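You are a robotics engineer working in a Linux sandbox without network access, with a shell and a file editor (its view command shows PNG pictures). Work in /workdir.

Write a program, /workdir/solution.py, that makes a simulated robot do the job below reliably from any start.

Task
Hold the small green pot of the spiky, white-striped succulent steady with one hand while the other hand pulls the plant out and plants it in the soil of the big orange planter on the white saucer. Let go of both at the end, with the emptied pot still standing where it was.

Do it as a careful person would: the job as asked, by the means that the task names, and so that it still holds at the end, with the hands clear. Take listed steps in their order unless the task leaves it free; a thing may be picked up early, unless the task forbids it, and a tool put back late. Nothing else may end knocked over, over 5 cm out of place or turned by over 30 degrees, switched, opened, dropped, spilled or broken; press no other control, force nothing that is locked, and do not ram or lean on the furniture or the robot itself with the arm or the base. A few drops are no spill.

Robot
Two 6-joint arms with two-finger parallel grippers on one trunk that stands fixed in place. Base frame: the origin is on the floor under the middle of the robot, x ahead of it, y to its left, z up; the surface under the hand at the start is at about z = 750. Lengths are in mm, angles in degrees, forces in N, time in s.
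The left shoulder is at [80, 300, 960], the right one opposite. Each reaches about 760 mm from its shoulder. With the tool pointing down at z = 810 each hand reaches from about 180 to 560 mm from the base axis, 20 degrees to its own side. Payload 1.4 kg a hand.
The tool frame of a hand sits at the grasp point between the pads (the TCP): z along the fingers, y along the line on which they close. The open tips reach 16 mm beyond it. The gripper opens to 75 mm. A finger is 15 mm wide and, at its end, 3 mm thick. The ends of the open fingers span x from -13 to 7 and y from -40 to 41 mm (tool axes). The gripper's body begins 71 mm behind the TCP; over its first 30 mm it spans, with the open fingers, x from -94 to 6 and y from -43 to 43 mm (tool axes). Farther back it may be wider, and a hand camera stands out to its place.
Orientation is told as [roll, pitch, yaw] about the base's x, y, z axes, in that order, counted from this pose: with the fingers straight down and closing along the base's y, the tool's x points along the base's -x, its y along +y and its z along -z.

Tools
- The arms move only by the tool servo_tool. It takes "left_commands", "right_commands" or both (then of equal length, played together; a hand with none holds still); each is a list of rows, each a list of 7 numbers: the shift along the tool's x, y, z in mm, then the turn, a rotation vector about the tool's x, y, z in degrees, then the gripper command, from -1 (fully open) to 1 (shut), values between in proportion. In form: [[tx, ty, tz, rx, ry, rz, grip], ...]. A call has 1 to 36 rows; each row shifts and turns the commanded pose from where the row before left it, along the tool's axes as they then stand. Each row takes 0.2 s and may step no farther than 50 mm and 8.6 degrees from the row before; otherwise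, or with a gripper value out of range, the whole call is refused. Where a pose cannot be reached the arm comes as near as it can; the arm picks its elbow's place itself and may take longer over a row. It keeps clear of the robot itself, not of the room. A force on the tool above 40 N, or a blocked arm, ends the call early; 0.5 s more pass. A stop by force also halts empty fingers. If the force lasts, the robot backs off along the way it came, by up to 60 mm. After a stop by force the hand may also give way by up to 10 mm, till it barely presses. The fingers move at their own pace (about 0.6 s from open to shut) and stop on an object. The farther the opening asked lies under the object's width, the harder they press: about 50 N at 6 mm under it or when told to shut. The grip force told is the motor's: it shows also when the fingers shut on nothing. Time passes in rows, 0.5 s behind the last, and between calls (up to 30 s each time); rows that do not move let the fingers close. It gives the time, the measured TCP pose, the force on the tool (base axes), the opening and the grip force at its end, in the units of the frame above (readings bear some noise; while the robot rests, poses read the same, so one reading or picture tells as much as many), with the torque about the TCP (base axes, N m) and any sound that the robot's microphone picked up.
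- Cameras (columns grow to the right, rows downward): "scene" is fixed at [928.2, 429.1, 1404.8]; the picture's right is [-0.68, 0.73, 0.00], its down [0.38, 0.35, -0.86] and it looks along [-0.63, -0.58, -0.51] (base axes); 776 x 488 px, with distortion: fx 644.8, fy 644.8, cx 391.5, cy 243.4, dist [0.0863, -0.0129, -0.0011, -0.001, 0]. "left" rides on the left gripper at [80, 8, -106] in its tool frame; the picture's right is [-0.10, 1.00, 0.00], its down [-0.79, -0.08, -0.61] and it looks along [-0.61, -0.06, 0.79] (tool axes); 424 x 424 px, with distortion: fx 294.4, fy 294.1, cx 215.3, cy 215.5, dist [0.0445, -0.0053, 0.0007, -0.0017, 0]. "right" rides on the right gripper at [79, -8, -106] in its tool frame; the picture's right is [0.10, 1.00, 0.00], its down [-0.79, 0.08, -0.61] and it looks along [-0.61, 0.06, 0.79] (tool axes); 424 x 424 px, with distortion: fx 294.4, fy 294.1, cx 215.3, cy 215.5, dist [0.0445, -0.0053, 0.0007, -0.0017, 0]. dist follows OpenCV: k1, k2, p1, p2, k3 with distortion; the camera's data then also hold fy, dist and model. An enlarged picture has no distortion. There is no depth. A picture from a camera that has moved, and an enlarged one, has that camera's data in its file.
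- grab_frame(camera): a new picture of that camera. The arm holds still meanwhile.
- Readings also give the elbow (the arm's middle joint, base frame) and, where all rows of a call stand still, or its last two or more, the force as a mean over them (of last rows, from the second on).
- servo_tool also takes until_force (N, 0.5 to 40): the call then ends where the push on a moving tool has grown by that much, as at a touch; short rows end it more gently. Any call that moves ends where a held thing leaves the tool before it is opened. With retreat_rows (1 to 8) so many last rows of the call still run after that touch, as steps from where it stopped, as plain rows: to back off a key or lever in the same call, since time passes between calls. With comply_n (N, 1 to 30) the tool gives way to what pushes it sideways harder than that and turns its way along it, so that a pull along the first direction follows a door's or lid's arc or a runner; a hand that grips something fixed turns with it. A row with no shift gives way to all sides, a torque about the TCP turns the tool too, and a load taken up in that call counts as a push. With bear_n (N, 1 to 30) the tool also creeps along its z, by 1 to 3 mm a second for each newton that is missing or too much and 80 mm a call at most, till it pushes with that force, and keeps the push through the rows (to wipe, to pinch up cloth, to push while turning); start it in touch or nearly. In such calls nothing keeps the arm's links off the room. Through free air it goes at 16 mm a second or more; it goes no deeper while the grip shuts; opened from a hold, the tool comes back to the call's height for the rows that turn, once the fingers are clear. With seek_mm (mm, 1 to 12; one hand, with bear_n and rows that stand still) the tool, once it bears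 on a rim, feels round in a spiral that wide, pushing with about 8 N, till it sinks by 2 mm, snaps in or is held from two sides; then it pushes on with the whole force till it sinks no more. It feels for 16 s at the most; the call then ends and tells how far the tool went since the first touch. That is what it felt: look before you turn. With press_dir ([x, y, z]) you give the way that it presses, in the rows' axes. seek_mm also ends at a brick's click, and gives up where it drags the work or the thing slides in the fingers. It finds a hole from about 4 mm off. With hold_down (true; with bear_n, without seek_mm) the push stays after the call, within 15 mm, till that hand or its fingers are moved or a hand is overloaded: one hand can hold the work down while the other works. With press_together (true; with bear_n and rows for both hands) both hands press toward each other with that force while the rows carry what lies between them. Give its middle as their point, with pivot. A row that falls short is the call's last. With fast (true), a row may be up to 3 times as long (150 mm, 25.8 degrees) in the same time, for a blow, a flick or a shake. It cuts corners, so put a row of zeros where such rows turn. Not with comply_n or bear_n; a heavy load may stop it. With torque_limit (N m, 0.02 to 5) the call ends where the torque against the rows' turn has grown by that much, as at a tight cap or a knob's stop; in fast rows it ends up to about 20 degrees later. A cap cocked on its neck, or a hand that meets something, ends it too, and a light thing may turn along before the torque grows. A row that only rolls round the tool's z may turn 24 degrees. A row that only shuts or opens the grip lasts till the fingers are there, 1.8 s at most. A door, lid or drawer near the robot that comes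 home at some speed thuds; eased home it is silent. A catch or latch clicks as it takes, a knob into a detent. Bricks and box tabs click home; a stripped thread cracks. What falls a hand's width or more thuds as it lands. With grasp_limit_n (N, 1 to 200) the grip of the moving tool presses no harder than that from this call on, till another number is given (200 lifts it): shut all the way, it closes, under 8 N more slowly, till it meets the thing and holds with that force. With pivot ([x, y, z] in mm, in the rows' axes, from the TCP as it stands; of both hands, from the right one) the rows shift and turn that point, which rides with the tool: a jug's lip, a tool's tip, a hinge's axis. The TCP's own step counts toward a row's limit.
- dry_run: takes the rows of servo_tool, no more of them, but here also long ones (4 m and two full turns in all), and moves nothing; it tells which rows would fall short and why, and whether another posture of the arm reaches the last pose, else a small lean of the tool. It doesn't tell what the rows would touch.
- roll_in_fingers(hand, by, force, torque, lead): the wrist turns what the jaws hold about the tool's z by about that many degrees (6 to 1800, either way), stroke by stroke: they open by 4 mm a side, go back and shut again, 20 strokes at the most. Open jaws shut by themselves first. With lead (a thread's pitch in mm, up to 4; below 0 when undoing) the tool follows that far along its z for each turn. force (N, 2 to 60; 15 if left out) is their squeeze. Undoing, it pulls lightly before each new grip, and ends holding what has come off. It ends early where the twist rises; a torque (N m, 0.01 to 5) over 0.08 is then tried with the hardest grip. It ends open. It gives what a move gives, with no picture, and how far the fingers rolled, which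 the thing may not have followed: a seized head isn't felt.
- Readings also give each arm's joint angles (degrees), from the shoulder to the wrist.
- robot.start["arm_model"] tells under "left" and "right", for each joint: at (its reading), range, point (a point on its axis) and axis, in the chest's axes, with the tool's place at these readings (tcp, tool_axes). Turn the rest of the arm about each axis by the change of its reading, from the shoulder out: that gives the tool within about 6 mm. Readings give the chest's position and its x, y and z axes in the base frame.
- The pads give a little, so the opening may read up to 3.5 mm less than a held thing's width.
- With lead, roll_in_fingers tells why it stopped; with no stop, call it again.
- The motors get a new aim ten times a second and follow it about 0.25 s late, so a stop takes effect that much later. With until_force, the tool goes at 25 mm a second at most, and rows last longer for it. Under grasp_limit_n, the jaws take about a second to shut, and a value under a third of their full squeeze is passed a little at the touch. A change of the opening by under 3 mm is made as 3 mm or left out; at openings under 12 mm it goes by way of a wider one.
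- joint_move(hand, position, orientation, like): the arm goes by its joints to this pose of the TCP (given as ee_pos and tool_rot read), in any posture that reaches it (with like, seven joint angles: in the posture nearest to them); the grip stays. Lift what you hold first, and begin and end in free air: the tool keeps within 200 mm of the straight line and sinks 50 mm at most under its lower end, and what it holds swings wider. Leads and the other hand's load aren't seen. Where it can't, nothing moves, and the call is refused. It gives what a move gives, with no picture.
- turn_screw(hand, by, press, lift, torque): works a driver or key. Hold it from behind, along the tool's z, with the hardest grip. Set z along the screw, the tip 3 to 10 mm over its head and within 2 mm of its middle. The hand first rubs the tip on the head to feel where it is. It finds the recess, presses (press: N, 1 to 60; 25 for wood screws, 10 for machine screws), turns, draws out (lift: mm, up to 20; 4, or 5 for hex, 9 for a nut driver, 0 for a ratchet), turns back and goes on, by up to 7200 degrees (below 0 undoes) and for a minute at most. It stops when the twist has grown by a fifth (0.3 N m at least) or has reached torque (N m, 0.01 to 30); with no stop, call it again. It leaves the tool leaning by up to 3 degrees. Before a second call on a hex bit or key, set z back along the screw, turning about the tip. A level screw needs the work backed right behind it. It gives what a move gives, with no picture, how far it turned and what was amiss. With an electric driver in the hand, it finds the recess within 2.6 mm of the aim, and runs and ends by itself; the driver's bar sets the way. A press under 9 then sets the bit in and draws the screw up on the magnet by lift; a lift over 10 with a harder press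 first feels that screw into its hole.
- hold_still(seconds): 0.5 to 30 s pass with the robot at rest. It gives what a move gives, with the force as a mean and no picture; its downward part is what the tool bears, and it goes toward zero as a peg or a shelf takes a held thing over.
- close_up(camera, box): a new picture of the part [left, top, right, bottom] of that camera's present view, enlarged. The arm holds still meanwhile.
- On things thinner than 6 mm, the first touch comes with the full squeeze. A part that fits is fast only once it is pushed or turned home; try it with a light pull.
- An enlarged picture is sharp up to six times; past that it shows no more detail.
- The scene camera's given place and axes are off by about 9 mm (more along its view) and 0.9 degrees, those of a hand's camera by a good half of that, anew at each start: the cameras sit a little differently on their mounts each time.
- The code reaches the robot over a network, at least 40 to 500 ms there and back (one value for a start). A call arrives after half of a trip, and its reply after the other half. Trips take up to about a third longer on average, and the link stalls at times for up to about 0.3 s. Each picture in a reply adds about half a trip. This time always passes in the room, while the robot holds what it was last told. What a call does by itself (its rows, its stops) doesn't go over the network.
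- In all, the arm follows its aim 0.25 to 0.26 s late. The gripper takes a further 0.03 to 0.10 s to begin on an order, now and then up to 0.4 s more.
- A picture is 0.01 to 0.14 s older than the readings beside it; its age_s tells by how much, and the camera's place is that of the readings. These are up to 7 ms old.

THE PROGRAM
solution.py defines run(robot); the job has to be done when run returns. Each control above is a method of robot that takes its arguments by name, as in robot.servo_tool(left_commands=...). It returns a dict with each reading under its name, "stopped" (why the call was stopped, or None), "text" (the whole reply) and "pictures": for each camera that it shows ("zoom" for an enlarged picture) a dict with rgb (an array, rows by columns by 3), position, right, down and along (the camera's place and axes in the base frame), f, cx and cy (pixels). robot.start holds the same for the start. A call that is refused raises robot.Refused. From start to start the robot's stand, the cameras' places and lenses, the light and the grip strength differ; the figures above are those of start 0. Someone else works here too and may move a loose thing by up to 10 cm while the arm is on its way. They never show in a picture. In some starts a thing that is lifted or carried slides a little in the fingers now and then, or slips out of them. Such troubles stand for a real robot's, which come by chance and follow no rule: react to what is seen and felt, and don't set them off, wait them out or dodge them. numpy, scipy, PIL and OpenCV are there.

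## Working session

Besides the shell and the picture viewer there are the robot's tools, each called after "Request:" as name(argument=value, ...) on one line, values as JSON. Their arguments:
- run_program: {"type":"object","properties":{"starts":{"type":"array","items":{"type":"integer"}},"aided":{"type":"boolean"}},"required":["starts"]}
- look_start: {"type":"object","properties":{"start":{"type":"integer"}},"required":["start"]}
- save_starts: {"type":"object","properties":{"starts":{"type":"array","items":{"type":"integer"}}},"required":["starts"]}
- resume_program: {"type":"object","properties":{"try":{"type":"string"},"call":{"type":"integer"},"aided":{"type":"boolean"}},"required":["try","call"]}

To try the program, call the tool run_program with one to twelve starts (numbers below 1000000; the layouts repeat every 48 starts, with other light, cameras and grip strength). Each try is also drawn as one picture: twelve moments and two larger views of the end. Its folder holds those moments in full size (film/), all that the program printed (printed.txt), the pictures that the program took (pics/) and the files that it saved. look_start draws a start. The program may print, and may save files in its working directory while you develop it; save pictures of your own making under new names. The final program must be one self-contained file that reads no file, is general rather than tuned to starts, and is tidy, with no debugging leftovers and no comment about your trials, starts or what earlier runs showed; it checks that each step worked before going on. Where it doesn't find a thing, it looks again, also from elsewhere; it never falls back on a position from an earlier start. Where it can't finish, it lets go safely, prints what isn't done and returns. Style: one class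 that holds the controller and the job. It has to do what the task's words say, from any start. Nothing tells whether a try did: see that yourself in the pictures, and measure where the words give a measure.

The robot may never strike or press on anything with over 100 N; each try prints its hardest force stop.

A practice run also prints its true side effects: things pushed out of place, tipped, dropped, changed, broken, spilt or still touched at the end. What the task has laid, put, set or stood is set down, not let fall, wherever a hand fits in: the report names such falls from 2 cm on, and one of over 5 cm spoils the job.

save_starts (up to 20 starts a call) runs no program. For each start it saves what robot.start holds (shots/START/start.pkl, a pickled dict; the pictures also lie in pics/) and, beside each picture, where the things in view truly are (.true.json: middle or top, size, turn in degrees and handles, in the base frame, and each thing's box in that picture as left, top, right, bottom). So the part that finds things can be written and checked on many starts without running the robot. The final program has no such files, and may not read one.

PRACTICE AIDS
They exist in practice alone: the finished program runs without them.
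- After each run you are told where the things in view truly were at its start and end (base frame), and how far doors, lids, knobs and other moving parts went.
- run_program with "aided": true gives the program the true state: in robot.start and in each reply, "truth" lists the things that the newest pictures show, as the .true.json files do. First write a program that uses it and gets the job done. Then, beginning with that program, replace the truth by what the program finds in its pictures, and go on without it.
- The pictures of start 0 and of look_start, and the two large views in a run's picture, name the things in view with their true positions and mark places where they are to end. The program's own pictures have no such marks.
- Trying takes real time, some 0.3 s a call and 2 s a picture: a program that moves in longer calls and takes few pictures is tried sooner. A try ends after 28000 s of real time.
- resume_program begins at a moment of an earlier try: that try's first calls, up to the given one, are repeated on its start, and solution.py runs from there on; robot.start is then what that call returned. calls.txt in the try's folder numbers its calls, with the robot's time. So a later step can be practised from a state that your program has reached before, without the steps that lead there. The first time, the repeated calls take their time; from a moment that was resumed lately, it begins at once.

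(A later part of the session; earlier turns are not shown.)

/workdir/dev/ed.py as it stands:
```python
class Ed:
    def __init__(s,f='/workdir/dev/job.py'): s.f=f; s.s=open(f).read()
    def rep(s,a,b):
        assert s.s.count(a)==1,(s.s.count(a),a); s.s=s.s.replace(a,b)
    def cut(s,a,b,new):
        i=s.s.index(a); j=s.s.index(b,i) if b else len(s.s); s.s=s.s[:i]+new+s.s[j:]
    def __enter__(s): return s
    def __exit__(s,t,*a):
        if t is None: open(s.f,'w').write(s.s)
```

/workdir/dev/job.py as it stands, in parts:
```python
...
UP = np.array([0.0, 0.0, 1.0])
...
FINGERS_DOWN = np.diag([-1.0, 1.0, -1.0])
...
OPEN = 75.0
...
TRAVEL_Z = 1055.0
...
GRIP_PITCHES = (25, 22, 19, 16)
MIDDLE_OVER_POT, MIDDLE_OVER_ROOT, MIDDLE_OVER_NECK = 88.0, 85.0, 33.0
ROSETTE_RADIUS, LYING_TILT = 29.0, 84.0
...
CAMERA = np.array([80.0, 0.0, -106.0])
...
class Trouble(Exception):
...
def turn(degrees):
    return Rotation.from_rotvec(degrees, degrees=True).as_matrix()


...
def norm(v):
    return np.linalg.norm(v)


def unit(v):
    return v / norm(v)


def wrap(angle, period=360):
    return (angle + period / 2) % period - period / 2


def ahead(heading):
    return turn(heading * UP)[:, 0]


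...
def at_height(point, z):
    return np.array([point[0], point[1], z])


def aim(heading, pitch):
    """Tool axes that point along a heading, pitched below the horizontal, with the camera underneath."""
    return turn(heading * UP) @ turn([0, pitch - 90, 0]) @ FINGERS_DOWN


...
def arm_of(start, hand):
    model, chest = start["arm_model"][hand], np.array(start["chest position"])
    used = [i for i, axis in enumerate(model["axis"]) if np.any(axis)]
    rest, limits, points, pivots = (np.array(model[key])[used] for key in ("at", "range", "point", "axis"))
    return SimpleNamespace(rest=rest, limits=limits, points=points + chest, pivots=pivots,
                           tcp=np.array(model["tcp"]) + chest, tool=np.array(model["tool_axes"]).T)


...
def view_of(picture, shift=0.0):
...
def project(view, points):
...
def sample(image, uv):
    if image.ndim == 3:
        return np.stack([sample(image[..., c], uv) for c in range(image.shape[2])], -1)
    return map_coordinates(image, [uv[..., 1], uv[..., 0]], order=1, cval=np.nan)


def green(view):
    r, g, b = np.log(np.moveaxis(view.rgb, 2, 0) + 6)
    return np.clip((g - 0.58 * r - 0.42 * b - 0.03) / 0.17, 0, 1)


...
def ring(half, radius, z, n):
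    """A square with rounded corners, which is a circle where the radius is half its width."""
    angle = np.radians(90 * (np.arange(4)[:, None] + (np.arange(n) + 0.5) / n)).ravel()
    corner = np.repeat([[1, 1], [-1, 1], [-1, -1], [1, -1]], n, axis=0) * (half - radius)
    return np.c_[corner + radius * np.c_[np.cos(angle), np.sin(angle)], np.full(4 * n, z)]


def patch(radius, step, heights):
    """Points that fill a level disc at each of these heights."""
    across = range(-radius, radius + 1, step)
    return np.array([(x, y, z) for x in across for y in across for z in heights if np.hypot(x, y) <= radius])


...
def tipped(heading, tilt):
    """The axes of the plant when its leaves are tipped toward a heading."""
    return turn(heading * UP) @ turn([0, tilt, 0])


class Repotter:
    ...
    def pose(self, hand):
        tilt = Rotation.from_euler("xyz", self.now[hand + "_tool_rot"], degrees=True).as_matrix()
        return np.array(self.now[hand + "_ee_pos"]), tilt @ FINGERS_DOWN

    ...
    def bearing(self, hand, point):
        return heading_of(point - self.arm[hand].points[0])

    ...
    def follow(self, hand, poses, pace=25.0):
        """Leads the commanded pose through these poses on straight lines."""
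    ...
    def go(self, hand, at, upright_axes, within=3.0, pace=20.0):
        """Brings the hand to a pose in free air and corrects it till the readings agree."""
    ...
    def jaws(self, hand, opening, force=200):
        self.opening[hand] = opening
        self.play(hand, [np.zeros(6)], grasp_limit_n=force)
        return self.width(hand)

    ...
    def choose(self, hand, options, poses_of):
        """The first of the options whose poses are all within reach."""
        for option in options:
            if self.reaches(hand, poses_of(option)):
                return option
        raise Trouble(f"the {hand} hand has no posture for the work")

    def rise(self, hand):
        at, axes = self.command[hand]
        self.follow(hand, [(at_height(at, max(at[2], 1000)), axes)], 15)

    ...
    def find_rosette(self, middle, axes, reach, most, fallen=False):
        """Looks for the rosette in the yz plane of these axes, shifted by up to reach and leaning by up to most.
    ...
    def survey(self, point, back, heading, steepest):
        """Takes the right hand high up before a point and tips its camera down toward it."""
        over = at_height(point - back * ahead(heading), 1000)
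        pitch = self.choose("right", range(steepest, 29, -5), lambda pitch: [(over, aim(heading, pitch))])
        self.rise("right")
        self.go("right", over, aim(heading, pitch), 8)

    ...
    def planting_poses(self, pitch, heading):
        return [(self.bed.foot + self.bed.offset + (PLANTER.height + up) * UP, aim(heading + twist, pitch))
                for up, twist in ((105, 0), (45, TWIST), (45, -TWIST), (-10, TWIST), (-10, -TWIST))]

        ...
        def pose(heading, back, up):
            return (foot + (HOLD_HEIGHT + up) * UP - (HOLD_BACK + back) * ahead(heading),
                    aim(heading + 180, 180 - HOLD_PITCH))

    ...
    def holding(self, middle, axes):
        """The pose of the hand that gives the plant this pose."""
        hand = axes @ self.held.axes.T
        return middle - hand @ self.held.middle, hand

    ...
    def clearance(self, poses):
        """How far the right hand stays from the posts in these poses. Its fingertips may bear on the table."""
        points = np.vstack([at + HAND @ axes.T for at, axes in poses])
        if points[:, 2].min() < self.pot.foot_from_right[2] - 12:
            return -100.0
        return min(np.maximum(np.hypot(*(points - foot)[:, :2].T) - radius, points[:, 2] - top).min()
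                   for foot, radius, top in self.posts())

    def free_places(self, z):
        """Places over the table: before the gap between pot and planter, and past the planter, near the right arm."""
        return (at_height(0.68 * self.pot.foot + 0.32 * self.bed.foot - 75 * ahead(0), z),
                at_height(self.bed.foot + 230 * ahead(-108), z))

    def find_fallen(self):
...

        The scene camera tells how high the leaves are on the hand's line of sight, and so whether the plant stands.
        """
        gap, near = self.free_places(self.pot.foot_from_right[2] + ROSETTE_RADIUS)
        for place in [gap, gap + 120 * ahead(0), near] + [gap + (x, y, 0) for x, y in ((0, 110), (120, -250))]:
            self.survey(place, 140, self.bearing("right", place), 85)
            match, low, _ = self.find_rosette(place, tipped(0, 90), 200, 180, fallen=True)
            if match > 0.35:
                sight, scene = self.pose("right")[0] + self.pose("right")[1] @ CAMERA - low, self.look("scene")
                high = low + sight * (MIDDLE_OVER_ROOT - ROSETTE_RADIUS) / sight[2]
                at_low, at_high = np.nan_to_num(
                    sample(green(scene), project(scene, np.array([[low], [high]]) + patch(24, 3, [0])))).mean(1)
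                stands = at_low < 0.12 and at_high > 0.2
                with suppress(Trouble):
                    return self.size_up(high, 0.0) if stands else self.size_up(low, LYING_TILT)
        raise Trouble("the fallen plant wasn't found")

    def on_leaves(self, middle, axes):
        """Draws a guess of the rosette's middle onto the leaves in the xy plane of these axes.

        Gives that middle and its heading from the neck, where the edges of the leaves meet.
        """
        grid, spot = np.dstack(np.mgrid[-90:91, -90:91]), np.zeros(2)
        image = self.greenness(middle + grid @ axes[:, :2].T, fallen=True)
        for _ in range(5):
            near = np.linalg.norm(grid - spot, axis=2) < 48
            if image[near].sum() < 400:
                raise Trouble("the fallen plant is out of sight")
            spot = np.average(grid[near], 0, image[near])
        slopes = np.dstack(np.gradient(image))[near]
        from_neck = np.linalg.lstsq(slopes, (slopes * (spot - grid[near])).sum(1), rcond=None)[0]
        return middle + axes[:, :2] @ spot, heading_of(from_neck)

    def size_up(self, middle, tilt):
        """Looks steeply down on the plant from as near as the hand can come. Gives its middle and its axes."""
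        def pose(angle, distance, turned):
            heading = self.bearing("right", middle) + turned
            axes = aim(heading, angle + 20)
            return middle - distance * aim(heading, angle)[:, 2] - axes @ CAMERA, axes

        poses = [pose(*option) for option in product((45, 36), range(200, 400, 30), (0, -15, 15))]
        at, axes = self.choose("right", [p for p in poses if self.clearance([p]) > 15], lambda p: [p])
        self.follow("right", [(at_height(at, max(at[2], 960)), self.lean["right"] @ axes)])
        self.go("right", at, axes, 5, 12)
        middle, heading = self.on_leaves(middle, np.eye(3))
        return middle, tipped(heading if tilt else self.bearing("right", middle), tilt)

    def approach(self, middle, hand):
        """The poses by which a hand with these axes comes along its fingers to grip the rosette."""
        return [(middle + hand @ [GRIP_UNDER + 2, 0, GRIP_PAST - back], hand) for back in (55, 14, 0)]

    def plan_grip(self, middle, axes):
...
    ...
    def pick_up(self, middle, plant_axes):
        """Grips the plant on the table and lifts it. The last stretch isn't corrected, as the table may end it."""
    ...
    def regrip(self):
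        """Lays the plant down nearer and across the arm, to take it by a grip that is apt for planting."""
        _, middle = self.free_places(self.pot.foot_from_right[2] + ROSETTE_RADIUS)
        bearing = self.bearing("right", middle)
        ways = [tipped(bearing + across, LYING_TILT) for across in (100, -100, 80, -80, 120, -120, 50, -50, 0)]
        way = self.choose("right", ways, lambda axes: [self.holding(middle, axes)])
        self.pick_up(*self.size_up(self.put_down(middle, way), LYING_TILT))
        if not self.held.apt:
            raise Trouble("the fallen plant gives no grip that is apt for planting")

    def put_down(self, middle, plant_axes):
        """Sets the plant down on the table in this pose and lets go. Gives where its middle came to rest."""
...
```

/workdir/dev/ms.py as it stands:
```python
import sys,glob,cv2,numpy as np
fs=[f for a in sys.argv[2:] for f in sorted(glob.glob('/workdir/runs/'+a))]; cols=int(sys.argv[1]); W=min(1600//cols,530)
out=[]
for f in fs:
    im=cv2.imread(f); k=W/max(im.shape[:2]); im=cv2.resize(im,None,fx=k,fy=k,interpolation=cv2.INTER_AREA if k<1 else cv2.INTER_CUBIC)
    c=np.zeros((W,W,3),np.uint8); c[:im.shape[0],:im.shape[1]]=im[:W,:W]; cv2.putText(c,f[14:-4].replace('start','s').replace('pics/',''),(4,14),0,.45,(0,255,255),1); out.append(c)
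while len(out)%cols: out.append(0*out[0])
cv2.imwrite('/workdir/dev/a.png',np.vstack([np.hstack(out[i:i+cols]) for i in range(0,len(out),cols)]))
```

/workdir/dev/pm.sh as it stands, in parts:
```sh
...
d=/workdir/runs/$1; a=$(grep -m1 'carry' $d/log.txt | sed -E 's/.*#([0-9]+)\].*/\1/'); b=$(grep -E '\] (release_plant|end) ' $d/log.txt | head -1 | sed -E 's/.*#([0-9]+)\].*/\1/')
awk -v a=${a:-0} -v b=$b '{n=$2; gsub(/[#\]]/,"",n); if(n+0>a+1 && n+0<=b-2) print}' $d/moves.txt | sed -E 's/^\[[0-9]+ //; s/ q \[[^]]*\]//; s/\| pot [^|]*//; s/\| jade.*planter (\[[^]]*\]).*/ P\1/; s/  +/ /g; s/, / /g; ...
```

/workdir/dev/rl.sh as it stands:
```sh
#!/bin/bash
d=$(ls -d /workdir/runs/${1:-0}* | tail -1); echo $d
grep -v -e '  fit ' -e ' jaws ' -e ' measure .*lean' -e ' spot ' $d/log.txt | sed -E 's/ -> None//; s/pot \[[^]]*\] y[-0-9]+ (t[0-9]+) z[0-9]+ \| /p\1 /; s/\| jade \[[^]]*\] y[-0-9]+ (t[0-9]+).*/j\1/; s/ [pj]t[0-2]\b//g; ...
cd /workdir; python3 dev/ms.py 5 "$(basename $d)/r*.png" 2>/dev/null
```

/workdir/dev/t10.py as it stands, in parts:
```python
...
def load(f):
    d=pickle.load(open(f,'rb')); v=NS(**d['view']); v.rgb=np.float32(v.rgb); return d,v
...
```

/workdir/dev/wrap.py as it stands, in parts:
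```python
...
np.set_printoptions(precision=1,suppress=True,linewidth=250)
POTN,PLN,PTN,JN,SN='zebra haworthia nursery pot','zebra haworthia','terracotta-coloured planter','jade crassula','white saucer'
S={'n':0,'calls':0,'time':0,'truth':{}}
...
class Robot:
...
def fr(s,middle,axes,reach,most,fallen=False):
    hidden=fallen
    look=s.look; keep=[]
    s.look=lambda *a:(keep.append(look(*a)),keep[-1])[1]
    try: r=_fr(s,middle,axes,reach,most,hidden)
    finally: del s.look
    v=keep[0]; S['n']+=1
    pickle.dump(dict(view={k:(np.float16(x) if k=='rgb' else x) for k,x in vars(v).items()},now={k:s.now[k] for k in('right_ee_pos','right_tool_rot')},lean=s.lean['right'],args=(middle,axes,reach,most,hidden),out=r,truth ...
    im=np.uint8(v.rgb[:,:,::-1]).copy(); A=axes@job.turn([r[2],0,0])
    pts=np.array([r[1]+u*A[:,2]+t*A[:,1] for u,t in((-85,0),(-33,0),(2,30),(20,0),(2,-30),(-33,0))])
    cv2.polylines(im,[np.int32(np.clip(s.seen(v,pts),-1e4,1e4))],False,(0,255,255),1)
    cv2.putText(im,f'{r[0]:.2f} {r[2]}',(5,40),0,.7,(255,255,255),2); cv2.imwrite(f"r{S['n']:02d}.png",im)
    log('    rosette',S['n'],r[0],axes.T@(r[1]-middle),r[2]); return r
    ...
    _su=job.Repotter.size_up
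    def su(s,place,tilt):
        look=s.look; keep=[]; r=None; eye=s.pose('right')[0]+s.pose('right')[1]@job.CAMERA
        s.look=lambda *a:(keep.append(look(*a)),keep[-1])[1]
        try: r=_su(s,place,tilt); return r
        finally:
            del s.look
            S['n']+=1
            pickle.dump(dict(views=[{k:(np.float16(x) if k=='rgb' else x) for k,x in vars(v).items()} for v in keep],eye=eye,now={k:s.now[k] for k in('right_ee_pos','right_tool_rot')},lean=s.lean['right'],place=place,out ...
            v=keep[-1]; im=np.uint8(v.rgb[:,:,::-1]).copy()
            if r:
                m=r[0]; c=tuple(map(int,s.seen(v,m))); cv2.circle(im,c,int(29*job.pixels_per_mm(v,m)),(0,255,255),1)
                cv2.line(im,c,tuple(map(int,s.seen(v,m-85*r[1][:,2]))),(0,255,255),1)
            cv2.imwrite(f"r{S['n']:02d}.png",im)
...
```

```bash
cd /workdir; dev/rl.sh 090
```

```text
/workdir/runs/090_start3003
[162 #87] put_down -> [546.4 24.3 835.4] 74.90 plant [545 12 803] y-90 t0 z750
[165 #89] regroup 74.90 plant [545 12 803] y-90 t0 z750
[165 #90] dropped plant [545 12 803] y-90 t0 z750
[175 #95] measure RAISED Trouble("the right hand doesn't see the small green pot") plant [545 12 803] y-90 t0 z750
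[185 #99] rosette 5 0.41 [0. 12. 48.] -81
[195 #103] on_leaves -> ([591. 34.8 780. ] 18.62) 
[195 #103] size_up -> ([591. 34.8 780. ] h19) plant [545 12 803] y-90 t0 z750
[195 #103] find_fallen -> ([591. 34.8 780. ] h19) plant [545 12 803] y-90 t0 z750
[195 #103] plan_grip -> grip p-35 apt=False z[0.62 0.21 -0.75] y[-0.54 0.81 -0.22] 
[205 #108] on_leaves RAISED Trouble('the fallen plant is out of sight') plant [545 12 803] y-90 t0 z750
[210 #111] pick_up RAISED Trouble('the right hand is held back') plant [565 20 803] y-89 t0 z750
[217 #113] regroup 74.90 plant [564 20 803] y-87 t0 z750
[227 #118] measure RAISED Trouble("the right hand doesn't see the small green pot") plant [564 20 803] y-87 t0 z750
[236 #122] rosette 11 0.33 [0. 18. 70.] -108
[242 #125] rosette 12 0.54 [-0. 22. -60.] -99
[252 #130] on_leaves -> ([618.6 42.5 780. ] 15.22) 
[252 #130] size_up -> ([618.6 42.5 780. ] h15) plant [564 20 803] y-87 t0 z750
[252 #130] find_fallen -> ([618.6 42.5 780. ] h15) plant [564 20 803] y-87 t0 z750
[252 #130] plan_grip RAISED Trouble('the right hand has no posture for the work') plant [564 20 803] y-87 t0 z750
[252 #130] pick_up RAISED Trouble('the right hand has no posture for the work') plant [564 20 803] y-87 t0 z750
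[256 #132] regroup 74.90 plant [564 20 803] y-87 t0 z750
[266 #137] measure RAISED Trouble("the right hand doesn't see the small green pot") plant [564 20 803] y-87 t0 z750
[275 #141] rosette 18 0.39 [0. 19. 69.] -105
[281 #145] on_leaves -> ([617.5 40. 780. ] 19.56) 
[281 #145] size_up -> ([617.5 40. 780. ] h20) plant [564 20 803] y-87 t0 z750
[281 #145] find_fallen -> ([617.5 40. 780. ] h20) plant [564 20 803] y-87 t0 z750
[281 #145] plan_grip RAISED Trouble('the right hand has no posture for the work') plant [564 20 803] y-87 t0 z750
[281 #145] pick_up RAISED Trouble('the right hand has no posture for the work') plant [564 20 803] y-87 t0 z750
[281 #145] end plant [564 20 803] y-87 t0 z750
```

View /workdir/dev/a.png

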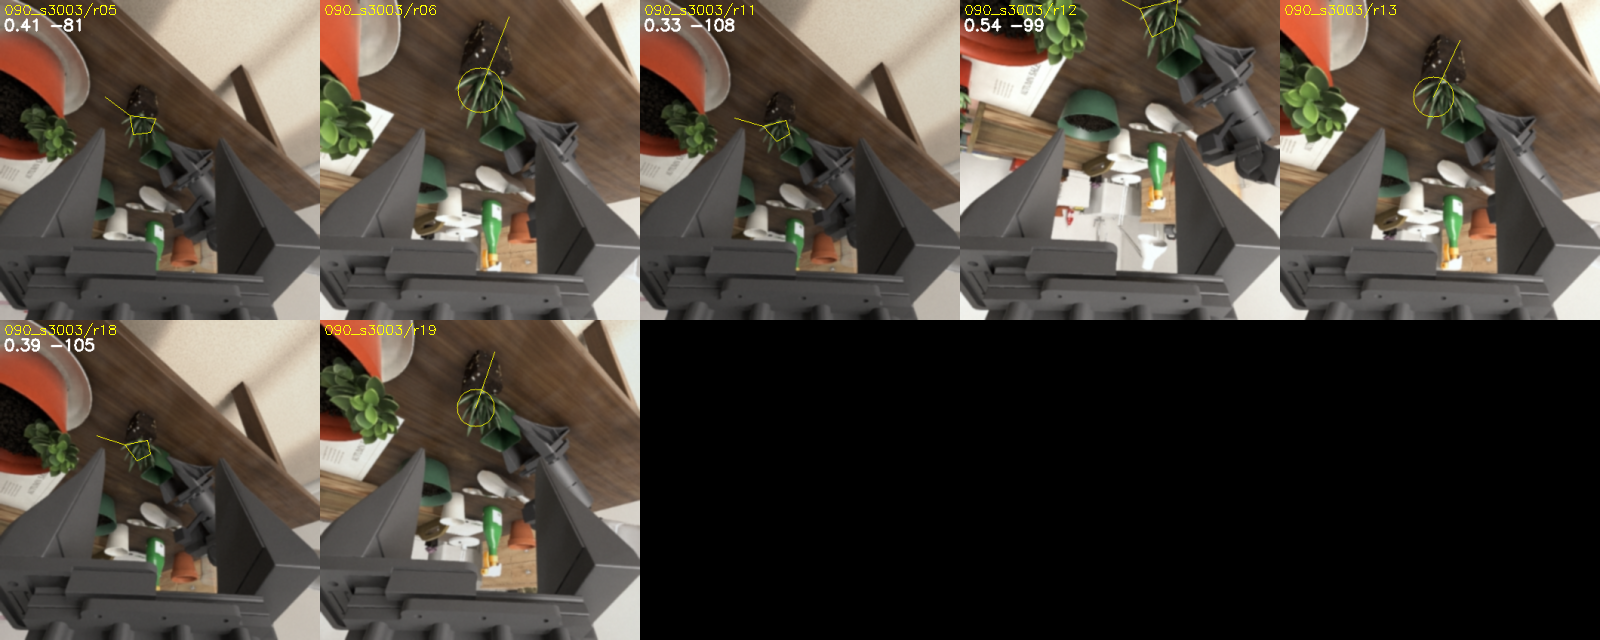

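```bash
cd /workdir; cat > dev/t_stand.py <<'E'
import sys,json,pickle,glob,numpy as np,cv2
sys.path.insert(0,'/workdir/dev')
from job import *
from PIL import Image
def pic(p):
    d=json.load(open(p[:-4]+'.json')); d['rgb']=np.array(Image.open(p).convert('RGB')); return d
ims=[]
for run in ('090_start3003','089_start3011','085_start2004','084_start2004','082_start2004','081_start2004'):
  for f in sorted(glob.glob(f'/workdir/runs/{run}/r*.pkl'))[:1]:
    d=pickle.load(open(f,'rb'))
    low=d['out'][1]; at=np.array(d['now']['right_ee_pos']); ax=Rotation.from_euler('xyz',d['now']['right_tool_rot'],degrees=True).as_matrix()@FINGERS_DOWN
    sight=at+ax@CAMERA-low; high=low+sight*56/sight[2]
    ps=sorted(glob.glob(f'/workdir/runs/{run}/pics/*scene.png'))
    sc=view_of(pic(ps[min(1,len(ps)-1)]))
    t=d['truth']['zebra haworthia']
    print(run,f[-7:],np.nan_to_num(sample(green(sc),project(sc,np.array([[low],[high]])+patch(24,3,[0])))).mean(1).round(2),low.round(),high.round(),t['centre'],t['tilt'],sc.eye)
    im=np.uint8(sc.rgb[:,:,::-1]).copy(); c=project(sc,low)
    for p,col in ((low,(0,255,255)),(high,(255,0,255))):
        for u in project(sc,p+ring(24,24,0,8)): cv2.circle(im,tuple(np.int32(u)),0,col,-1)
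    ims.append(cv2.resize(cv2.getRectSubPix(im,(160,160),tuple(map(float,c))),None,fx=2.5,fy=2.5))
cv2.imwrite('/workdir/dev/a.png',np.vstack([np.hstack(ims[:3]),np.hstack(ims[3:])]))
E
python3 dev/t_stand.py
```

```text
090_start3003 r05.pkl [0. 0.] [592.  34. 780.] [545.   7. 836.] [545.0, 12.0, 803.0] 0 [ 166.7 -355.9 1578.1]
089_start3011 r05.pkl [0. 0.] [471.  49. 759.] [448.  21. 815.] [494.0, 71.0, 771.0] 86 [1174.6  -85.  1356.9]
085_start2004 r05.pkl [0.26 0.56] [594.  44. 787.] [540.  19. 843.] [580.0, 8.0, 774.0] 81 [ 799.6 -458.  1450.4]
084_start2004 r05.pkl [0.51 0.9 ] [588.  93. 788.] [535.  59. 844.] [567.0, 67.0, 774.0] 83 [ 799.6 -458.  1450.4]
082_start2004 r05.pkl [0.29 0.14] [628.  95. 788.] [567.  61. 844.] [622.0, 58.0, 774.0] 83 [ 799.6 -458.  1450.4]
081_start2004 r05.pkl [0.27 0.41] [616.  86. 788.] [557.  54. 844.] [600.0, 49.0, 774.0] 83 [ 799.6 -458.  1450.4]
```

View /workdir/dev/a.png

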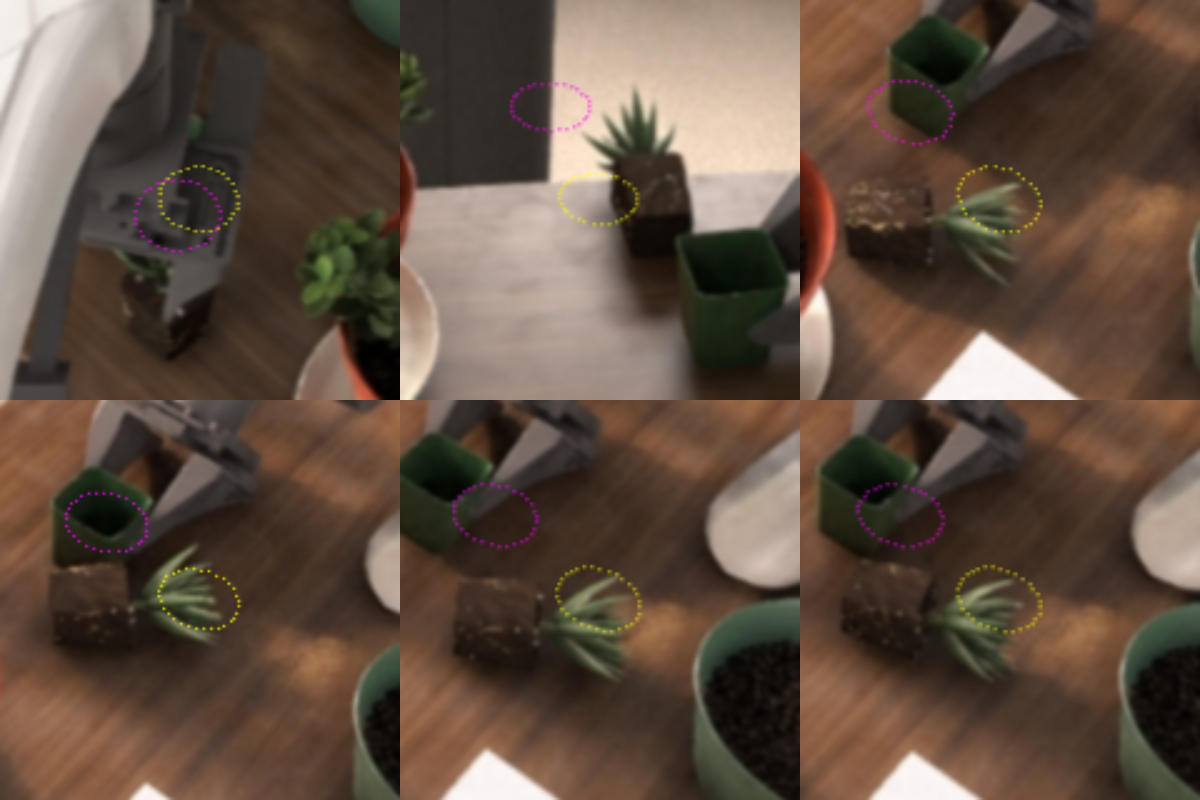

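```bash
cd /workdir; cat > /tmp/e.py <<'E'
import sys,re; sys.path.insert(0,'/workdir/dev')
from ed import Ed
with Ed() as e:
    e.cut("    def find_fallen(self):","    def on_leaves(self",'''    def find_fallen(self):
        """Looks for the plant on the table from one place after another. Gives its middle and its axes."""
        gap, near = self.free_places(self.pot.foot_from_right[2] + ROSETTE_RADIUS)
        for place in [gap, gap + 120 * ahead(0), near] + [gap + (x, y, 0) for x, y in ((0, 110), (120, -250))]:
            with suppress(Trouble):
                self.survey(place, 140, self.bearing("right", place), 85)
                match, middle, _ = self.find_rosette(place, tipped(0, 90), 200, 180, fallen=True)
                if match > 0.32:
                    return self.size_up(middle)
        raise Trouble("the fallen plant wasn't found")

''')
    e.cut("    def size_up(self, middle, tilt):","    def approach(self",'''    def size_up(self, middle):
        """Looks down on the plant from two near places side by side. Gives its middle and its axes.

        If the plant stands, its leaves are higher than this guess and seem to shift against the hand's step.
        """
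        def pair(angle, distance, turned, step):
            heading = self.bearing("right", middle) + turned
            axes = aim(heading, angle + 17)
            at = middle - distance * aim(heading, angle)[:, 2] - axes @ CAMERA
            return [(at + step * ahead(heading + 90), axes), (at, axes)]

        pairs = [pair(*option) for option in product((45, 36), range(230, 400, 30), (0, -15, 15), (-50, 50))]
        poses = self.choose("right", [poses for poses in pairs if self.clearance(poses) > 15], list)
        at, axes = poses[0]
        self.follow("right", [(at_height(at, max(at[2], 960)), self.lean["right"] @ axes)])
        eyes, spots = [], []
        for at, axes in poses:
            self.go("right", at, axes, 5, 12)
            spot, heading = self.on_leaves(middle, np.eye(3))
            eyes.append(self.pose("right")[0] + axes @ CAMERA)
            spots.append(spot)
        step, sight = eyes[1] - eyes[0], eyes[1] - spot
        shift = max((spots[0] - spots[1]) @ unit(step), 0)
        if sight[2] * shift / (norm(step) + shift) < 35:
            return spot, tipped(heading, LYING_TILT)
        return spot + sight * (MIDDLE_OVER_ROOT - ROSETTE_RADIUS) / sight[2], tipped(self.bearing("right", spot), 0)

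''')
    e.rep("self.size_up(self.put_down(middle, way), LYING_TILT)","self.size_up(self.put_down(middle, way))")
with Ed('/workdir/dev/wrap.py') as e:
    e.rep("def su(s,place,tilt):","def su(s,place):"); e.rep("_su(s,place,tilt)","_su(s,place)")
E
python3 /tmp/e.py; awk 'length>120{print FILENAME": "FNR": "length}' dev/job.py
```

```text
(no output)
```

Request:
resume_program(try="086_start3003", call=79, aided=true)

```text
start 3003: the program ran to its end; ended at 262 s after 53 calls; force stops 0; side effects: pot spare is still touched; haworthia is still touched; picture: runs/091_start3003/film.png
truly, at the start (base frame, mm): zebra haworthia nursery pot middle [610.0, 100.0, 779.0], turned -90.0 degrees; zebra haworthia middle [610.0, 98.0, 806.0], turned -90.0 degrees; jade crassula middle [572.0, -101.0, 841.0], turned -90.0 degrees; terracotta-coloured planter middle [615.0, -149.0, 815.0], turned -90.0 degrees; white saucer middle [610.0, -150.0, 761.0], turned -90.0 degrees; metal scoop middle [795.0, 300.0, 771.0], turned 82.0 degrees
truly, at the end (base frame, mm): zebra haworthia nursery pot middle [612.0, 100.0, 780.0], turned -89.0 degrees; zebra haworthia middle [538.0, -411.0, 1077.0], turned -4.0 degrees; jade crassula middle [572.0, -102.0, 841.0], turned -91.0 degrees; metal scoop middle [795.0, 300.0, 771.0], turned 82.0 degrees; potting mix tub middle [875.0, 85.0, 785.0], turned -90.0 degrees; white saucer middle [610.0, -151.0, 761.0], turned -89.0 degrees; terracotta-coloured planter middle [614.0, -151.0, 815.0], turned -91.0 degrees; spoon middle [872.0, 300.0, 759.0], turned -84.0 degrees; gravel cup middle [965.0, 230.0, 793.0], turned -90.0 degrees; green echeveria middle [905.0, -181.0, 801.0], turned -89.0 degrees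; green echeveria nursery pot middle [909.0, -179.0, 779.0], turned -89.0 degrees; dusty empty nursery pot middle [834.0, -408.0, 773.0], turned -82.0 degrees
{'folder': '086_start3003', 'state': 'check_hold', 'times': 3, 'cases': ['stand', (0, -65, 1000, 40, 0), (0, -60, 960, 40, 0)]}
Trying again: the right hand is held back.
Trying again: the right hand is held back.
TROUBLE the right hand is held back
```

```bash
cd /workdir; dev/rl.sh 091
```

```text
/workdir/runs/091_start3003
[162 #87] put_down -> [546.7 24. 835.5] 74.90 plant [546 10 803] y-92 t0 z750
[165 #89] regroup 74.90 plant [546 10 803] y-92 t0 z750
[165 #90] dropped plant [546 10 803] y-92 t0 z750
[175 #95] measure RAISED Trouble("the right hand doesn't see the small green pot") plant [546 10 803] y-92 t0 z750
[185 #99] rosette 5 0.45 [0. 2. 55.] 36
[192 #103] on_leaves -> ([576.9 35.7 780. ] 50.95) 
[195 #105] on_leaves -> ([591.4 34.1 780. ] 13.07) 
[195 #105] size_up -> ([544.7 2.4 836. ] R[0. 0. 32.2]) plant [546 10 803] y-92 t0 z750
[195 #105] find_fallen -> ([544.7 2.4 836. ] R[0. 0. 32.2]) plant [546 10 803] y-92 t0 z750
[195 #105] plan_grip -> grip p55 apt=False z[0.57 0.02 -0.82] y[-0.32 0.93 -0.2] 
[204 #109] on_leaves -> ([547.6 7.8 838.2] -176.10) 
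[215 #115] shut_on 54.70 55 [-4.2 0. -3.2] R[11.4 0.7 -16.2] plant [549 8 804] y-92 t4 z749
[222 #117] pick_up 54.70 55 [-4.2 0. -3.2] R[11.4 0.7 -16.2] plant [547 39 1021] y-87 t28 z958
[243 #122] put_down RAISED Trouble('the right hand is held back') plant [560 -397 807] y-15 t79 z757
[243 #122] regrip RAISED Trouble('the right hand is held back') plant [560 -397 807] y-15 t79 z757
[248 #124] regroup 54.30 55 [-4.2 0. -3.2] R[11.4 0.7 -16.2] plant [534 -398 971] y-11 t81 z925
[255 #127] put_down RAISED Trouble('the right hand is held back') plant [542 -411 1032] y-4 t85 z989
[255 #127] regrip RAISED Trouble('the right hand is held back') plant [542 -411 1032] y-4 t85 z989
[258 #129] regroup 54.00 55 [-4.2 0. -3.2] R[11.4 0.7 -16.2] plant [537 -412 1077] y-3 t85 z1033
[262 #132] put_down RAISED Trouble('the right hand is held back') plant [538 -411 1077] y-4 t85 z1033
[262 #132] regrip RAISED Trouble('the right hand is held back') plant [538 -411 1077] y-4 t85 z1033
[262 #132] end plant [538 -411 1077] y-4 t85 z1033
```

View /workdir/dev/a.png

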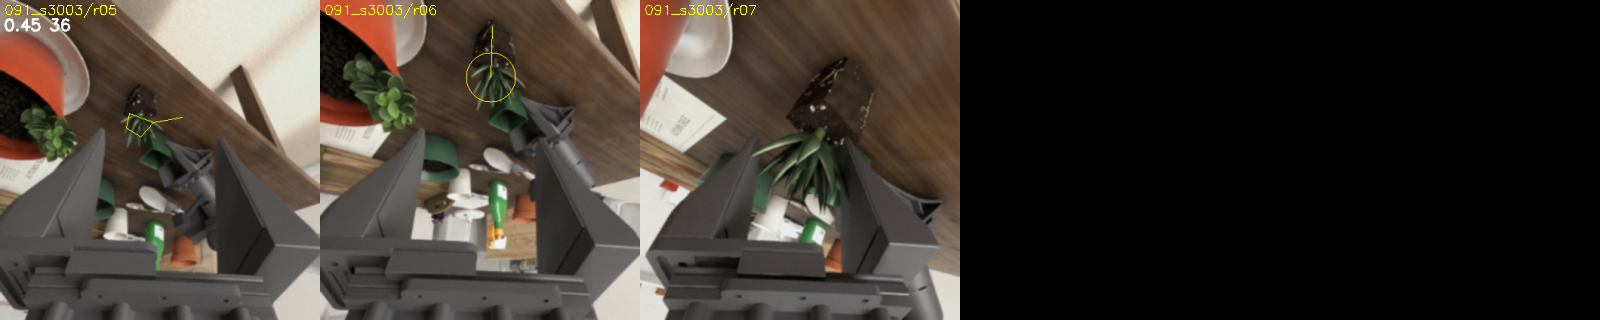

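```bash
cd /workdir; awk '{n=$2; gsub(/[#\]]/,"",n); if(n+0>=117) print}' runs/091_start3003/moves.txt | sed -E 's/^\[[0-9]+ //; s/\| pot [^|]*//; s/\| jade.*planter (\[[^]]*\]).*/ P\1/; s/  +/ /g; s/, / /g; s/\[ /[/g; s/ \]/]/g; s/\| plant//'; python3 - <<'E'
import pickle,glob,sys
sys.path.insert(0,'/workdir/dev')
from job import *
st=pickle.load(open(sorted(glob.glob('/workdir/shots/*/start.pkl'))[0],'rb'))
print(arm_of(st,'right').limits)
E
```

```text
#117] r 27 p [541.6 21.7 1041.] c-p [2. 0.6 14.] rot [1.8 -1.5 0.] F [-1.8 -0.3 -3.7] q [34. 39.9 0. 47.2 45.2 90.7 -0.3] w 54.7  [547 39 1021] y-87 t28 z958 P[615 -149 815]
#119] r 37 p [545.4 -371.2 1053.9] c-p [5.2 -1.1 1.1] rot [0.1 -0.7 0.3] F [-4.2 1.5 -3.4] q [-10.3 14.9 0. 82.2 34. 82.5 -6.6] w 54.3  [558 -361 1038] y-122 t31 z975 P[615 -149 815]
#120] r 26 p [548.8 -373.6 853.7] c-p [1.8 1.3 -2.9] rot [-0.8 0.5 1.] F [1.1 -0.2 0.1] q [9.1 61. 0. 60.7 67.9 136.2 -98.4] w 54.3  [539 -398 838] y-15 t80 z790 P[615 -149 815]
#121] r 7 p [559.9 -372.1 823.9] c-p [-9.3 -0.2 -23.1] rot [-1.5 4.5 0.9] F [-4.3 -1.7 4.1] q [9.1 63.7 0. 62.2 59.3 136.2 -98.6] w 54.3  [552 -396 808] y-16 t78 z758 P[615 -150 815]
#122] r 3 p [567. -372. 821.8] c-p [-21.9 -0.6 -38.3] rot [-2.2 7.9 0.7] F [-1.6 -1.8 7.1] q [9. 64.9 0. 60.6 58.7 136.7 -99.5] w 54.3  [560 -397 807] y-15 t79 z757 P[617 -150 815]
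#123] r 1 p [567.1 -372.1 821.5] c-p [-22. -0.5 -38.] rot [-2.2 7.9 0.7] F [-3.2 -2.1 7.8] q [9. 64.9 0. 60.6 58.6 136.7 -99.5] w 54.3  [560 -397 807] y-15 t79 z757 P[617 -150 815]
#124] r 16 p [542.9 -373.1 986.6] c-p [1.8 0.2 13.] rot [-0.5 -1.3 0.7] F [-1.2 0.6 -3.2] q [9.5 50.4 0. 50.6 86.9 137.7 -103.5] w 54.3  [534 -398 971] y-11 t81 z925 P[614 -151 815]
#126] r 42 p [540.9 -373.4 1050.6] c-p [9.7 1.1 4.4] rot [85.7 -70.5 -87.7] F [3.5 1.5 0.8] q [9.2 43.4 0. 47.5 87.7 136.5 -105.7] w 54.3  [535 -395 1034] y-10 t78 z984 P[614 -151 815]
#127] r 26 p [547.1 -386.1 1045.7] c-p [3.5 13.8 -194.9] rot [4.3 -0.5 -10.8] F [6.6 3.3 0.8] q [8.2 40.5 0. 56.5 80. 141.9 -117.1] w 54.0  [542 -411 1032] y-4 t85 z989 P[614 -151 815]
#128] r 1 p [547.1 -386.2 1045.7] c-p [3.5 13.9 -194.9] rot [4.3 -0.5 -10.8] F [6. 2.6 0.7] q [8.2 40.5 0. 56.5 80. 141.9 -117.2] w 54.0  [541 -411 1032] y-4 t85 z989 P[614 -151 815]
#129] r 11 p [542.9 -385.1 1089.8] c-p [7.4 12.6 -90.1] rot [4.6 -1.2 -8.4] F [-3.7 -1.7 -2.7] q [8.5 40.6 0. 46.5 88.4 142.1 -117.5] w 54.0  [537 -412 1077] y-3 t85 z1033 P[614 -151 815]
#131] r 42 p [541.7 -384.7 1087.3] c-p [8.9 12.4 -32.3] rot [92.3 -74.9 -92.3] F [-1.5 -1.2 -3.1] q [8.5 40.1 0. 47.6 87.5 141.5 -116.1] w 53.6  [536 -410 1074] y-4 t84 z1029 P[614 -151 815]
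#132] r 26 p [542.8 -385.5 1090.6] c-p [7.8 13.2 -239.8] rot [4.6 1.9 -10.9] F [2.8 0.9 1.3] q [8.4 40.1 0. 47.4 87.3 142.3 -117.1] w 53.6  [538 -411 1077] y-4 t85 z1033 P[614 -151 815]
[[-148.  173.]
 [ -88.  118.]
 [   2.  175.]
 [ -88.   88.]
 [   2.  178.]
 [-118.  118.]]
```

```bash
cd /workdir; cat > /tmp/e.py <<'E'
import sys,re; sys.path.insert(0,'/workdir/dev')
from ed import Ed
with Ed() as e:
    e.rep('''        gap, _ = self.free_places(TRAVEL_Z)
        self.follow("right", [(at + inward + 90 * UP, axes), (gap, aim(self.bearing("right", gap), 40))], 10)
''','''        self.leave_table(self.free_places(TRAVEL_Z)[0])

    def leave_table(self, goal):
        """Lifts the right hand and turns it forward on the way to a goal, as it can't point down from high up."""
        (at, axes), bearing = self.command["right"], self.bearing("right", goal)
        self.follow("right", [(at + 40 * UP, axes), (at + 90 * UP - 25 * ahead(bearing), axes),
                              (goal, aim(bearing, 40))], 10)
''')
    e.rep('''        self.follow("right", [(at + 50 * UP, axes)], 8)
        self.follow("right", [(at_height(at, 1000), aim(0, 50))], 15)
''','''        self.leave_table(at_height(at, 1000))
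''')
    e.rep('''        ways = [tipped(bearing + across, LYING_TILT) for across in (100, -100, 80, -80, 120, -120, 50, -50, 0)]
''','''        ways = [tipped(bearing + across, LYING_TILT) @ turn(spin * UP)
                for across in (100, -100, 80, -80, 120, -120, 50, -50, 0) for spin in (0, 25, -25)]
        ways = [axes for axes in ways if self.clearance([self.holding(middle, axes)]) > 20]
''')
    e.rep('''            self.jaws("right", OPEN)
        self.rise("right")
''','''            self.jaws("right", OPEN)
        at, axes = self.command["right"]
        if at[2] < 900 and axes[2, 2] < -0.75:
            self.leave_table(at_height(at, 1000))
        self.rise("right")
''')
E
python3 /tmp/e.py; awk 'length>120{print FILENAME": "FNR": "length}' dev/job.py; cat > dev/t_ways.py <<'E'
import sys,pickle,glob,numpy as np
sys.path.insert(0,'/workdir/dev')
from job import *
from types import SimpleNamespace as N
for run in ('086_start3003','086_start3002','086_start3010'):
    n,st=pickle.load(open(f'/workdir/runs/{run}/state_check_hold.pkl','rb'))
    s=Repotter.__new__(Repotter); s.__dict__.update(st)
    _,middle=s.free_places(s.pot.foot_from_right[2]+29); bearing=s.bearing('right',middle); out=[]
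    for pitch in (-45,-25,-5,15,35,55):
      for roll in (0,20,180):
        hand=aim(0,pitch)@turn(roll*UP); s.held=N(middle=np.array([-5,0,-3.]),axes=hand.T)
        ws=[(a,sp,tipped(bearing+a,LYING_TILT)@turn(sp*UP)) for a in (100,-100,80,-80,120,-120,50,-50,0) for sp in (0,25,-25)]
        ws=[w for w in ws if s.clearance([s.holding(middle,w[2])])>20]
        try: w=s.choose('right',ws,lambda w:[s.holding(middle,w[2])]); out.append(f'{pitch}/{roll}:{w[0]},{w[1]}')
        except Trouble: out.append(f'{pitch}/{roll}:NONE')
    print(run,' '.join(out))
    out=[]
    for a in (100,-100,80,-80,120,-120,50,-50,0):
        try: g=s.plan_grip(middle,tipped(bearing+a,LYING_TILT)); out.append(f'{a}:{g.apt},{g.pitch},{g.hand[2,1]:.2f}')
        except Trouble: out.append(f'{a}:NONE')
    print('   ',' '.join(out))
E
python3 dev/t_ways.py
```

```text
086_start3003 -45/0:80,0 -45/20:100,-25 -45/180:80,0 -25/0:100,0 -25/20:100,-25 -25/180:100,-25 -5/0:100,0 -5/20:100,0 -5/180:100,0 15/0:100,0 15/20:100,0 15/180:100,0 35/0:100,-25 35/20:100,-25 35/180:100,-25 55/0:-100,0 55/20:NONE 55/180:-100,0
    100:True,25,0.00 -100:True,25,0.00 80:True,25,-0.26 -80:True,25,0.26 120:True,25,0.00 -120:True,25,0.00 50:False,-5,0.00 -50:True,25,0.50 0:False,-5,0.00
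086_start3002 -45/0:80,0 -45/20:100,0 -45/180:100,0 -25/0:100,0 -25/20:100,0 -25/180:100,0 -5/0:100,0 -5/20:100,0 -5/180:100,0 15/0:100,0 15/20:100,0 15/180:100,0 35/0:100,-25 35/20:100,-25 35/180:100,0 55/0:-100,0 55/20:NONE 55/180:-100,0
    100:True,25,0.00 -100:True,25,0.00 80:True,25,0.00 -80:True,25,0.00 120:True,25,0.00 -120:True,25,0.00 50:True,25,0.00 -50:True,25,0.00 0:False,5,0.00
086_start3010 -45/0:80,0 -45/20:100,-25 -45/180:80,0 -25/0:100,0 -25/20:100,0 -25/180:100,0 -5/0:100,0 -5/20:100,0 -5/180:100,0 15/0:100,0 15/20:100,0 15/180:100,0 35/0:100,-25 35/20:100,0 35/180:100,-25 55/0:-100,0 55/20:NONE 55/180:-100,0
    100:True,25,0.00 -100:True,25,0.00 80:True,25,0.00 -80:True,25,0.00 120:True,25,0.00 -120:True,25,0.00 50:True,25,-0.26 -50:True,25,0.26 0:False,5,0.00
```

```bash
cd /workdir; cat > /tmp/e.py <<'E'
import sys,re; sys.path.insert(0,'/workdir/dev')
from ed import Ed
with Ed() as e:
    e.cut("    def plan_grip(self, middle, axes):","    def pick_up(self",'''    def plan_grip(self, middle, axes):
        """The clearest grip within reach, if possible one that is apt for planting too."""
        def poses(grip):
            planting = self.planting_poses(grip.pitch, self.bed.heading) if grip.apt else []
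            return self.approach(middle, grip.hand)[::-2] + planting

        grips = []
        for spin, pitch, roll in product(range(-30, 31, 15), range(-45, 56, 10), (0, -20, 20, 180, 160, 200)):
            facing = axes @ turn(spin * UP)
            hand, apt = facing @ aim(0, pitch) @ turn(roll * UP), roll == 0 and pitch >= GRIP_PITCHES[0]
            room = self.clearance(self.approach(middle, hand))
            cost = (abs(spin) + abs(wrap(roll, 180))) / 4 + 15 * hand[2, 2] - min(room, 15) - apt * (40 - pitch / 3)
            if room > -4 and hand[2, 2] < -0.4:
                grips.append(SimpleNamespace(facing=facing, pitch=pitch, hand=hand, apt=apt, cost=cost))
        return self.choose("right", sorted(grips, key=lambda grip: grip.cost), poses)

''')
E
python3 /tmp/e.py; awk 'length>120{print FILENAME": "FNR": "length}' dev/job.py; echo "dict(folder='086_start3003',state='check_hold',times=3,cases=['stand',(0,-65,1000,40,0),(0,-60,960,40,0)])" > dev/params.txt
```

```text
(no output)
```

Request:
resume_program(try="086_start3003", call=79, aided=true)

```text
start 3003: the program crashed; ended at 313 s after 85 calls; force stops 0; side effects: pot spare is still touched; haworthia was dropped, not set down; picture: runs/092_start3003/film.png
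truly, at the start (base frame, mm): zebra haworthia nursery pot middle [610.0, 100.0, 779.0], turned -90.0 degrees; zebra haworthia middle [610.0, 98.0, 806.0], turned -90.0 degrees; jade crassula middle [572.0, -101.0, 841.0], turned -90.0 degrees; terracotta-coloured planter middle [615.0, -149.0, 815.0], turned -90.0 degrees; white saucer middle [610.0, -150.0, 761.0], turned -90.0 degrees; metal scoop middle [795.0, 300.0, 771.0], turned 82.0 degrees
truly, at the end (base frame, mm): zebra haworthia nursery pot middle [612.0, 99.0, 780.0], turned -88.0 degrees; zebra haworthia middle [666.0, -51.0, 783.0], turned -118.0 degrees; jade crassula middle [571.0, -102.0, 841.0], turned -88.0 degrees; terracotta-coloured planter middle [614.0, -150.0, 815.0], turned -90.0 degrees; metal scoop middle [795.0, 300.0, 771.0], turned 82.0 degrees; potting mix tub middle [875.0, 85.0, 785.0], turned -90.0 degrees; white saucer middle [610.0, -150.0, 761.0], turned -90.0 degrees; spoon middle [872.0, 300.0, 759.0], turned -84.0 degrees; gravel cup middle [965.0, 230.0, 793.0], turned -90.0 degrees; green echeveria middle [905.0, -181.0, 801.0], turned -89.0 degrees; green echeveria nursery pot middle [909.0, -179.0, 779.0], turned -89.0 degrees
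{'folder': '086_start3003', 'state': 'check_hold', 'times': 3, 'cases': ['stand', (0, -65, 1000, 40, 0), (0, -60, 960, 40, 0)]}
Trying again: the right hand is held back.
DONE
Traceback (most recent call last):
  File "/workdir/dev/wrap.py", line 102, in su
    try: r=_su(s,place); return r
           ~~~^^^^^^^^^
  File "/workdir/dev/wrap.py", line 51, in g
    try: r=f(s,*a,**k)
           ~^^^^^^^^^^
  File "/workdir/dev/job.py", line 872, in size_up
    poses = self.choose("right", [poses for poses in pairs if self.clearance(poses) > 15], list)
  File "/workdir/dev/job.py", line 460, in choose
    raise Trouble(f"the {hand} hand has no posture for the work")
job.Trouble: the right hand has no posture for the work

During handling of the above exception, another exception occurred:

Traceback (most recent call last):
  File "/workdir/dev/exp22.py", line 20, in run
    s.persist(s.transplant if P.get('full') else upto,s.regroup,times=P.get('times',3))
    ~~~~~~~~~^^^^^^^^^^^^^^^^^^^^^^^^^^^^^^^^^^^^^^^^^^^^^^^^^^^^^^^^^^^^^^^^^^^^^^^^^^
  File "/workdir/dev/job.py", line 1009, in persist
    return step()
  File "/workdir/dev/exp22.py", line 8, in upto
    if not s.held: s.take_plant()
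                   ~~~~~~~~~~~~^^
  File "/workdir/dev/job.py", line 708, in take_plant
    return self.pick_up(*self.find_fallen())
                         ~~~~~~~~~~~~~~~~^^
  File "/workdir/dev/wrap.py", line 51, in g
    try: r=f(s,*a,**k)
           ~^^^^^^^^^^
  File "/workdir/dev/job.py", line 841, in find_fallen
    return self.size_up(middle)
           ~~~~~~~~~~~~^^^^^^^^
  File "/workdir/dev/wrap.py", line 107, in su
    v=keep[-1]; im=np.uint8(v.rgb[:,:,::-1]).copy()
      ~~~~^^^^
IndexError: list index out of range
```

```bash
cd /workdir; dev/rl.sh 092 | grep -v -e on_leaves -e find_fallen
```

```text
/workdir/runs/092_start3003
[161 #87] put_down -> [547.7 25.3 835.6] 74.90 plant [548 12 803] y-93 t0 z750
[163 #89] regroup 74.90 plant [548 12 803] y-93 t0 z750
[163 #90] dropped plant [548 12 803] y-93 t0 z750
[170 #95] measure RAISED Trouble("the right hand doesn't see the small green pot") plant [548 12 803] y-93 t0 z750
[179 #99] rosette 5 0.50 [0. 2. 56.] 33
[188 #104] size_up -> ([595.4 35.4 780. ] h13) plant [548 12 803] y-93 t0 z750
[188 #104] plan_grip -> grip p-35 apt=False z[0.64 0.15 -0.75] y[-0.46 0.86 -0.22] 
[205 #113] pick_up RAISED Trouble('the right hand is held back') plant [560 8 806] y-89 t11 z747
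[215 #116] regroup 74.90 plant [548 1 803] y-76 t0 z750
[222 #121] measure RAISED Trouble("the right hand doesn't see the small green pot") plant [548 1 803] y-76 t0 z750
[230 #125] rosette 11 0.15 [0. 75. 127.] -57
[236 #128] rosette 12 0.59 [-0. 21. -62.] -84
[248 #134] size_up -> ([547.1 0. 836. ] R[0. 0. 31.4]) plant [548 1 803] y-76 t0 z750
[248 #134] plan_grip -> grip p25 apt=True z[0.87 0.26 -0.42] y[-0.28 0.96 0.0] 
[268 #143] shut_on 60.40 25 [-4.7 0. -4.3] R[-0.1 0.1 -0.1] plant [548 0 803] y-76 t1 z750
[277 #145] pick_up 60.00 25 [-4.7 0. -4.3] R[-0.1 0.1 -0.1] plant [537 15 1026] y-58 t14 z964
[278 #147] rosette 15 0.75 [0. 1. -3.] 0
[278 #147] check_hold 60.00 25 [-2. 0. -3.] R[-0.1 0.1 -0.1] plant [537 15 1026] y-58 t14 z964
[290 #151] regroup 74.90 plant [666 -51 783] y-118 t70 z735
[290 #152] dropped plant [666 -51 783] y-118 t70 z735
[306 #161] rosette 20 0.01 [0. 73. 113.] -90
[313 #164] rosette 21 0.44 [0. 20. 137.] -21
[313 #164] size_up RAISED Trouble('the right hand has no posture for the work') plant [666 -51 783] y-118 t70 z735
```

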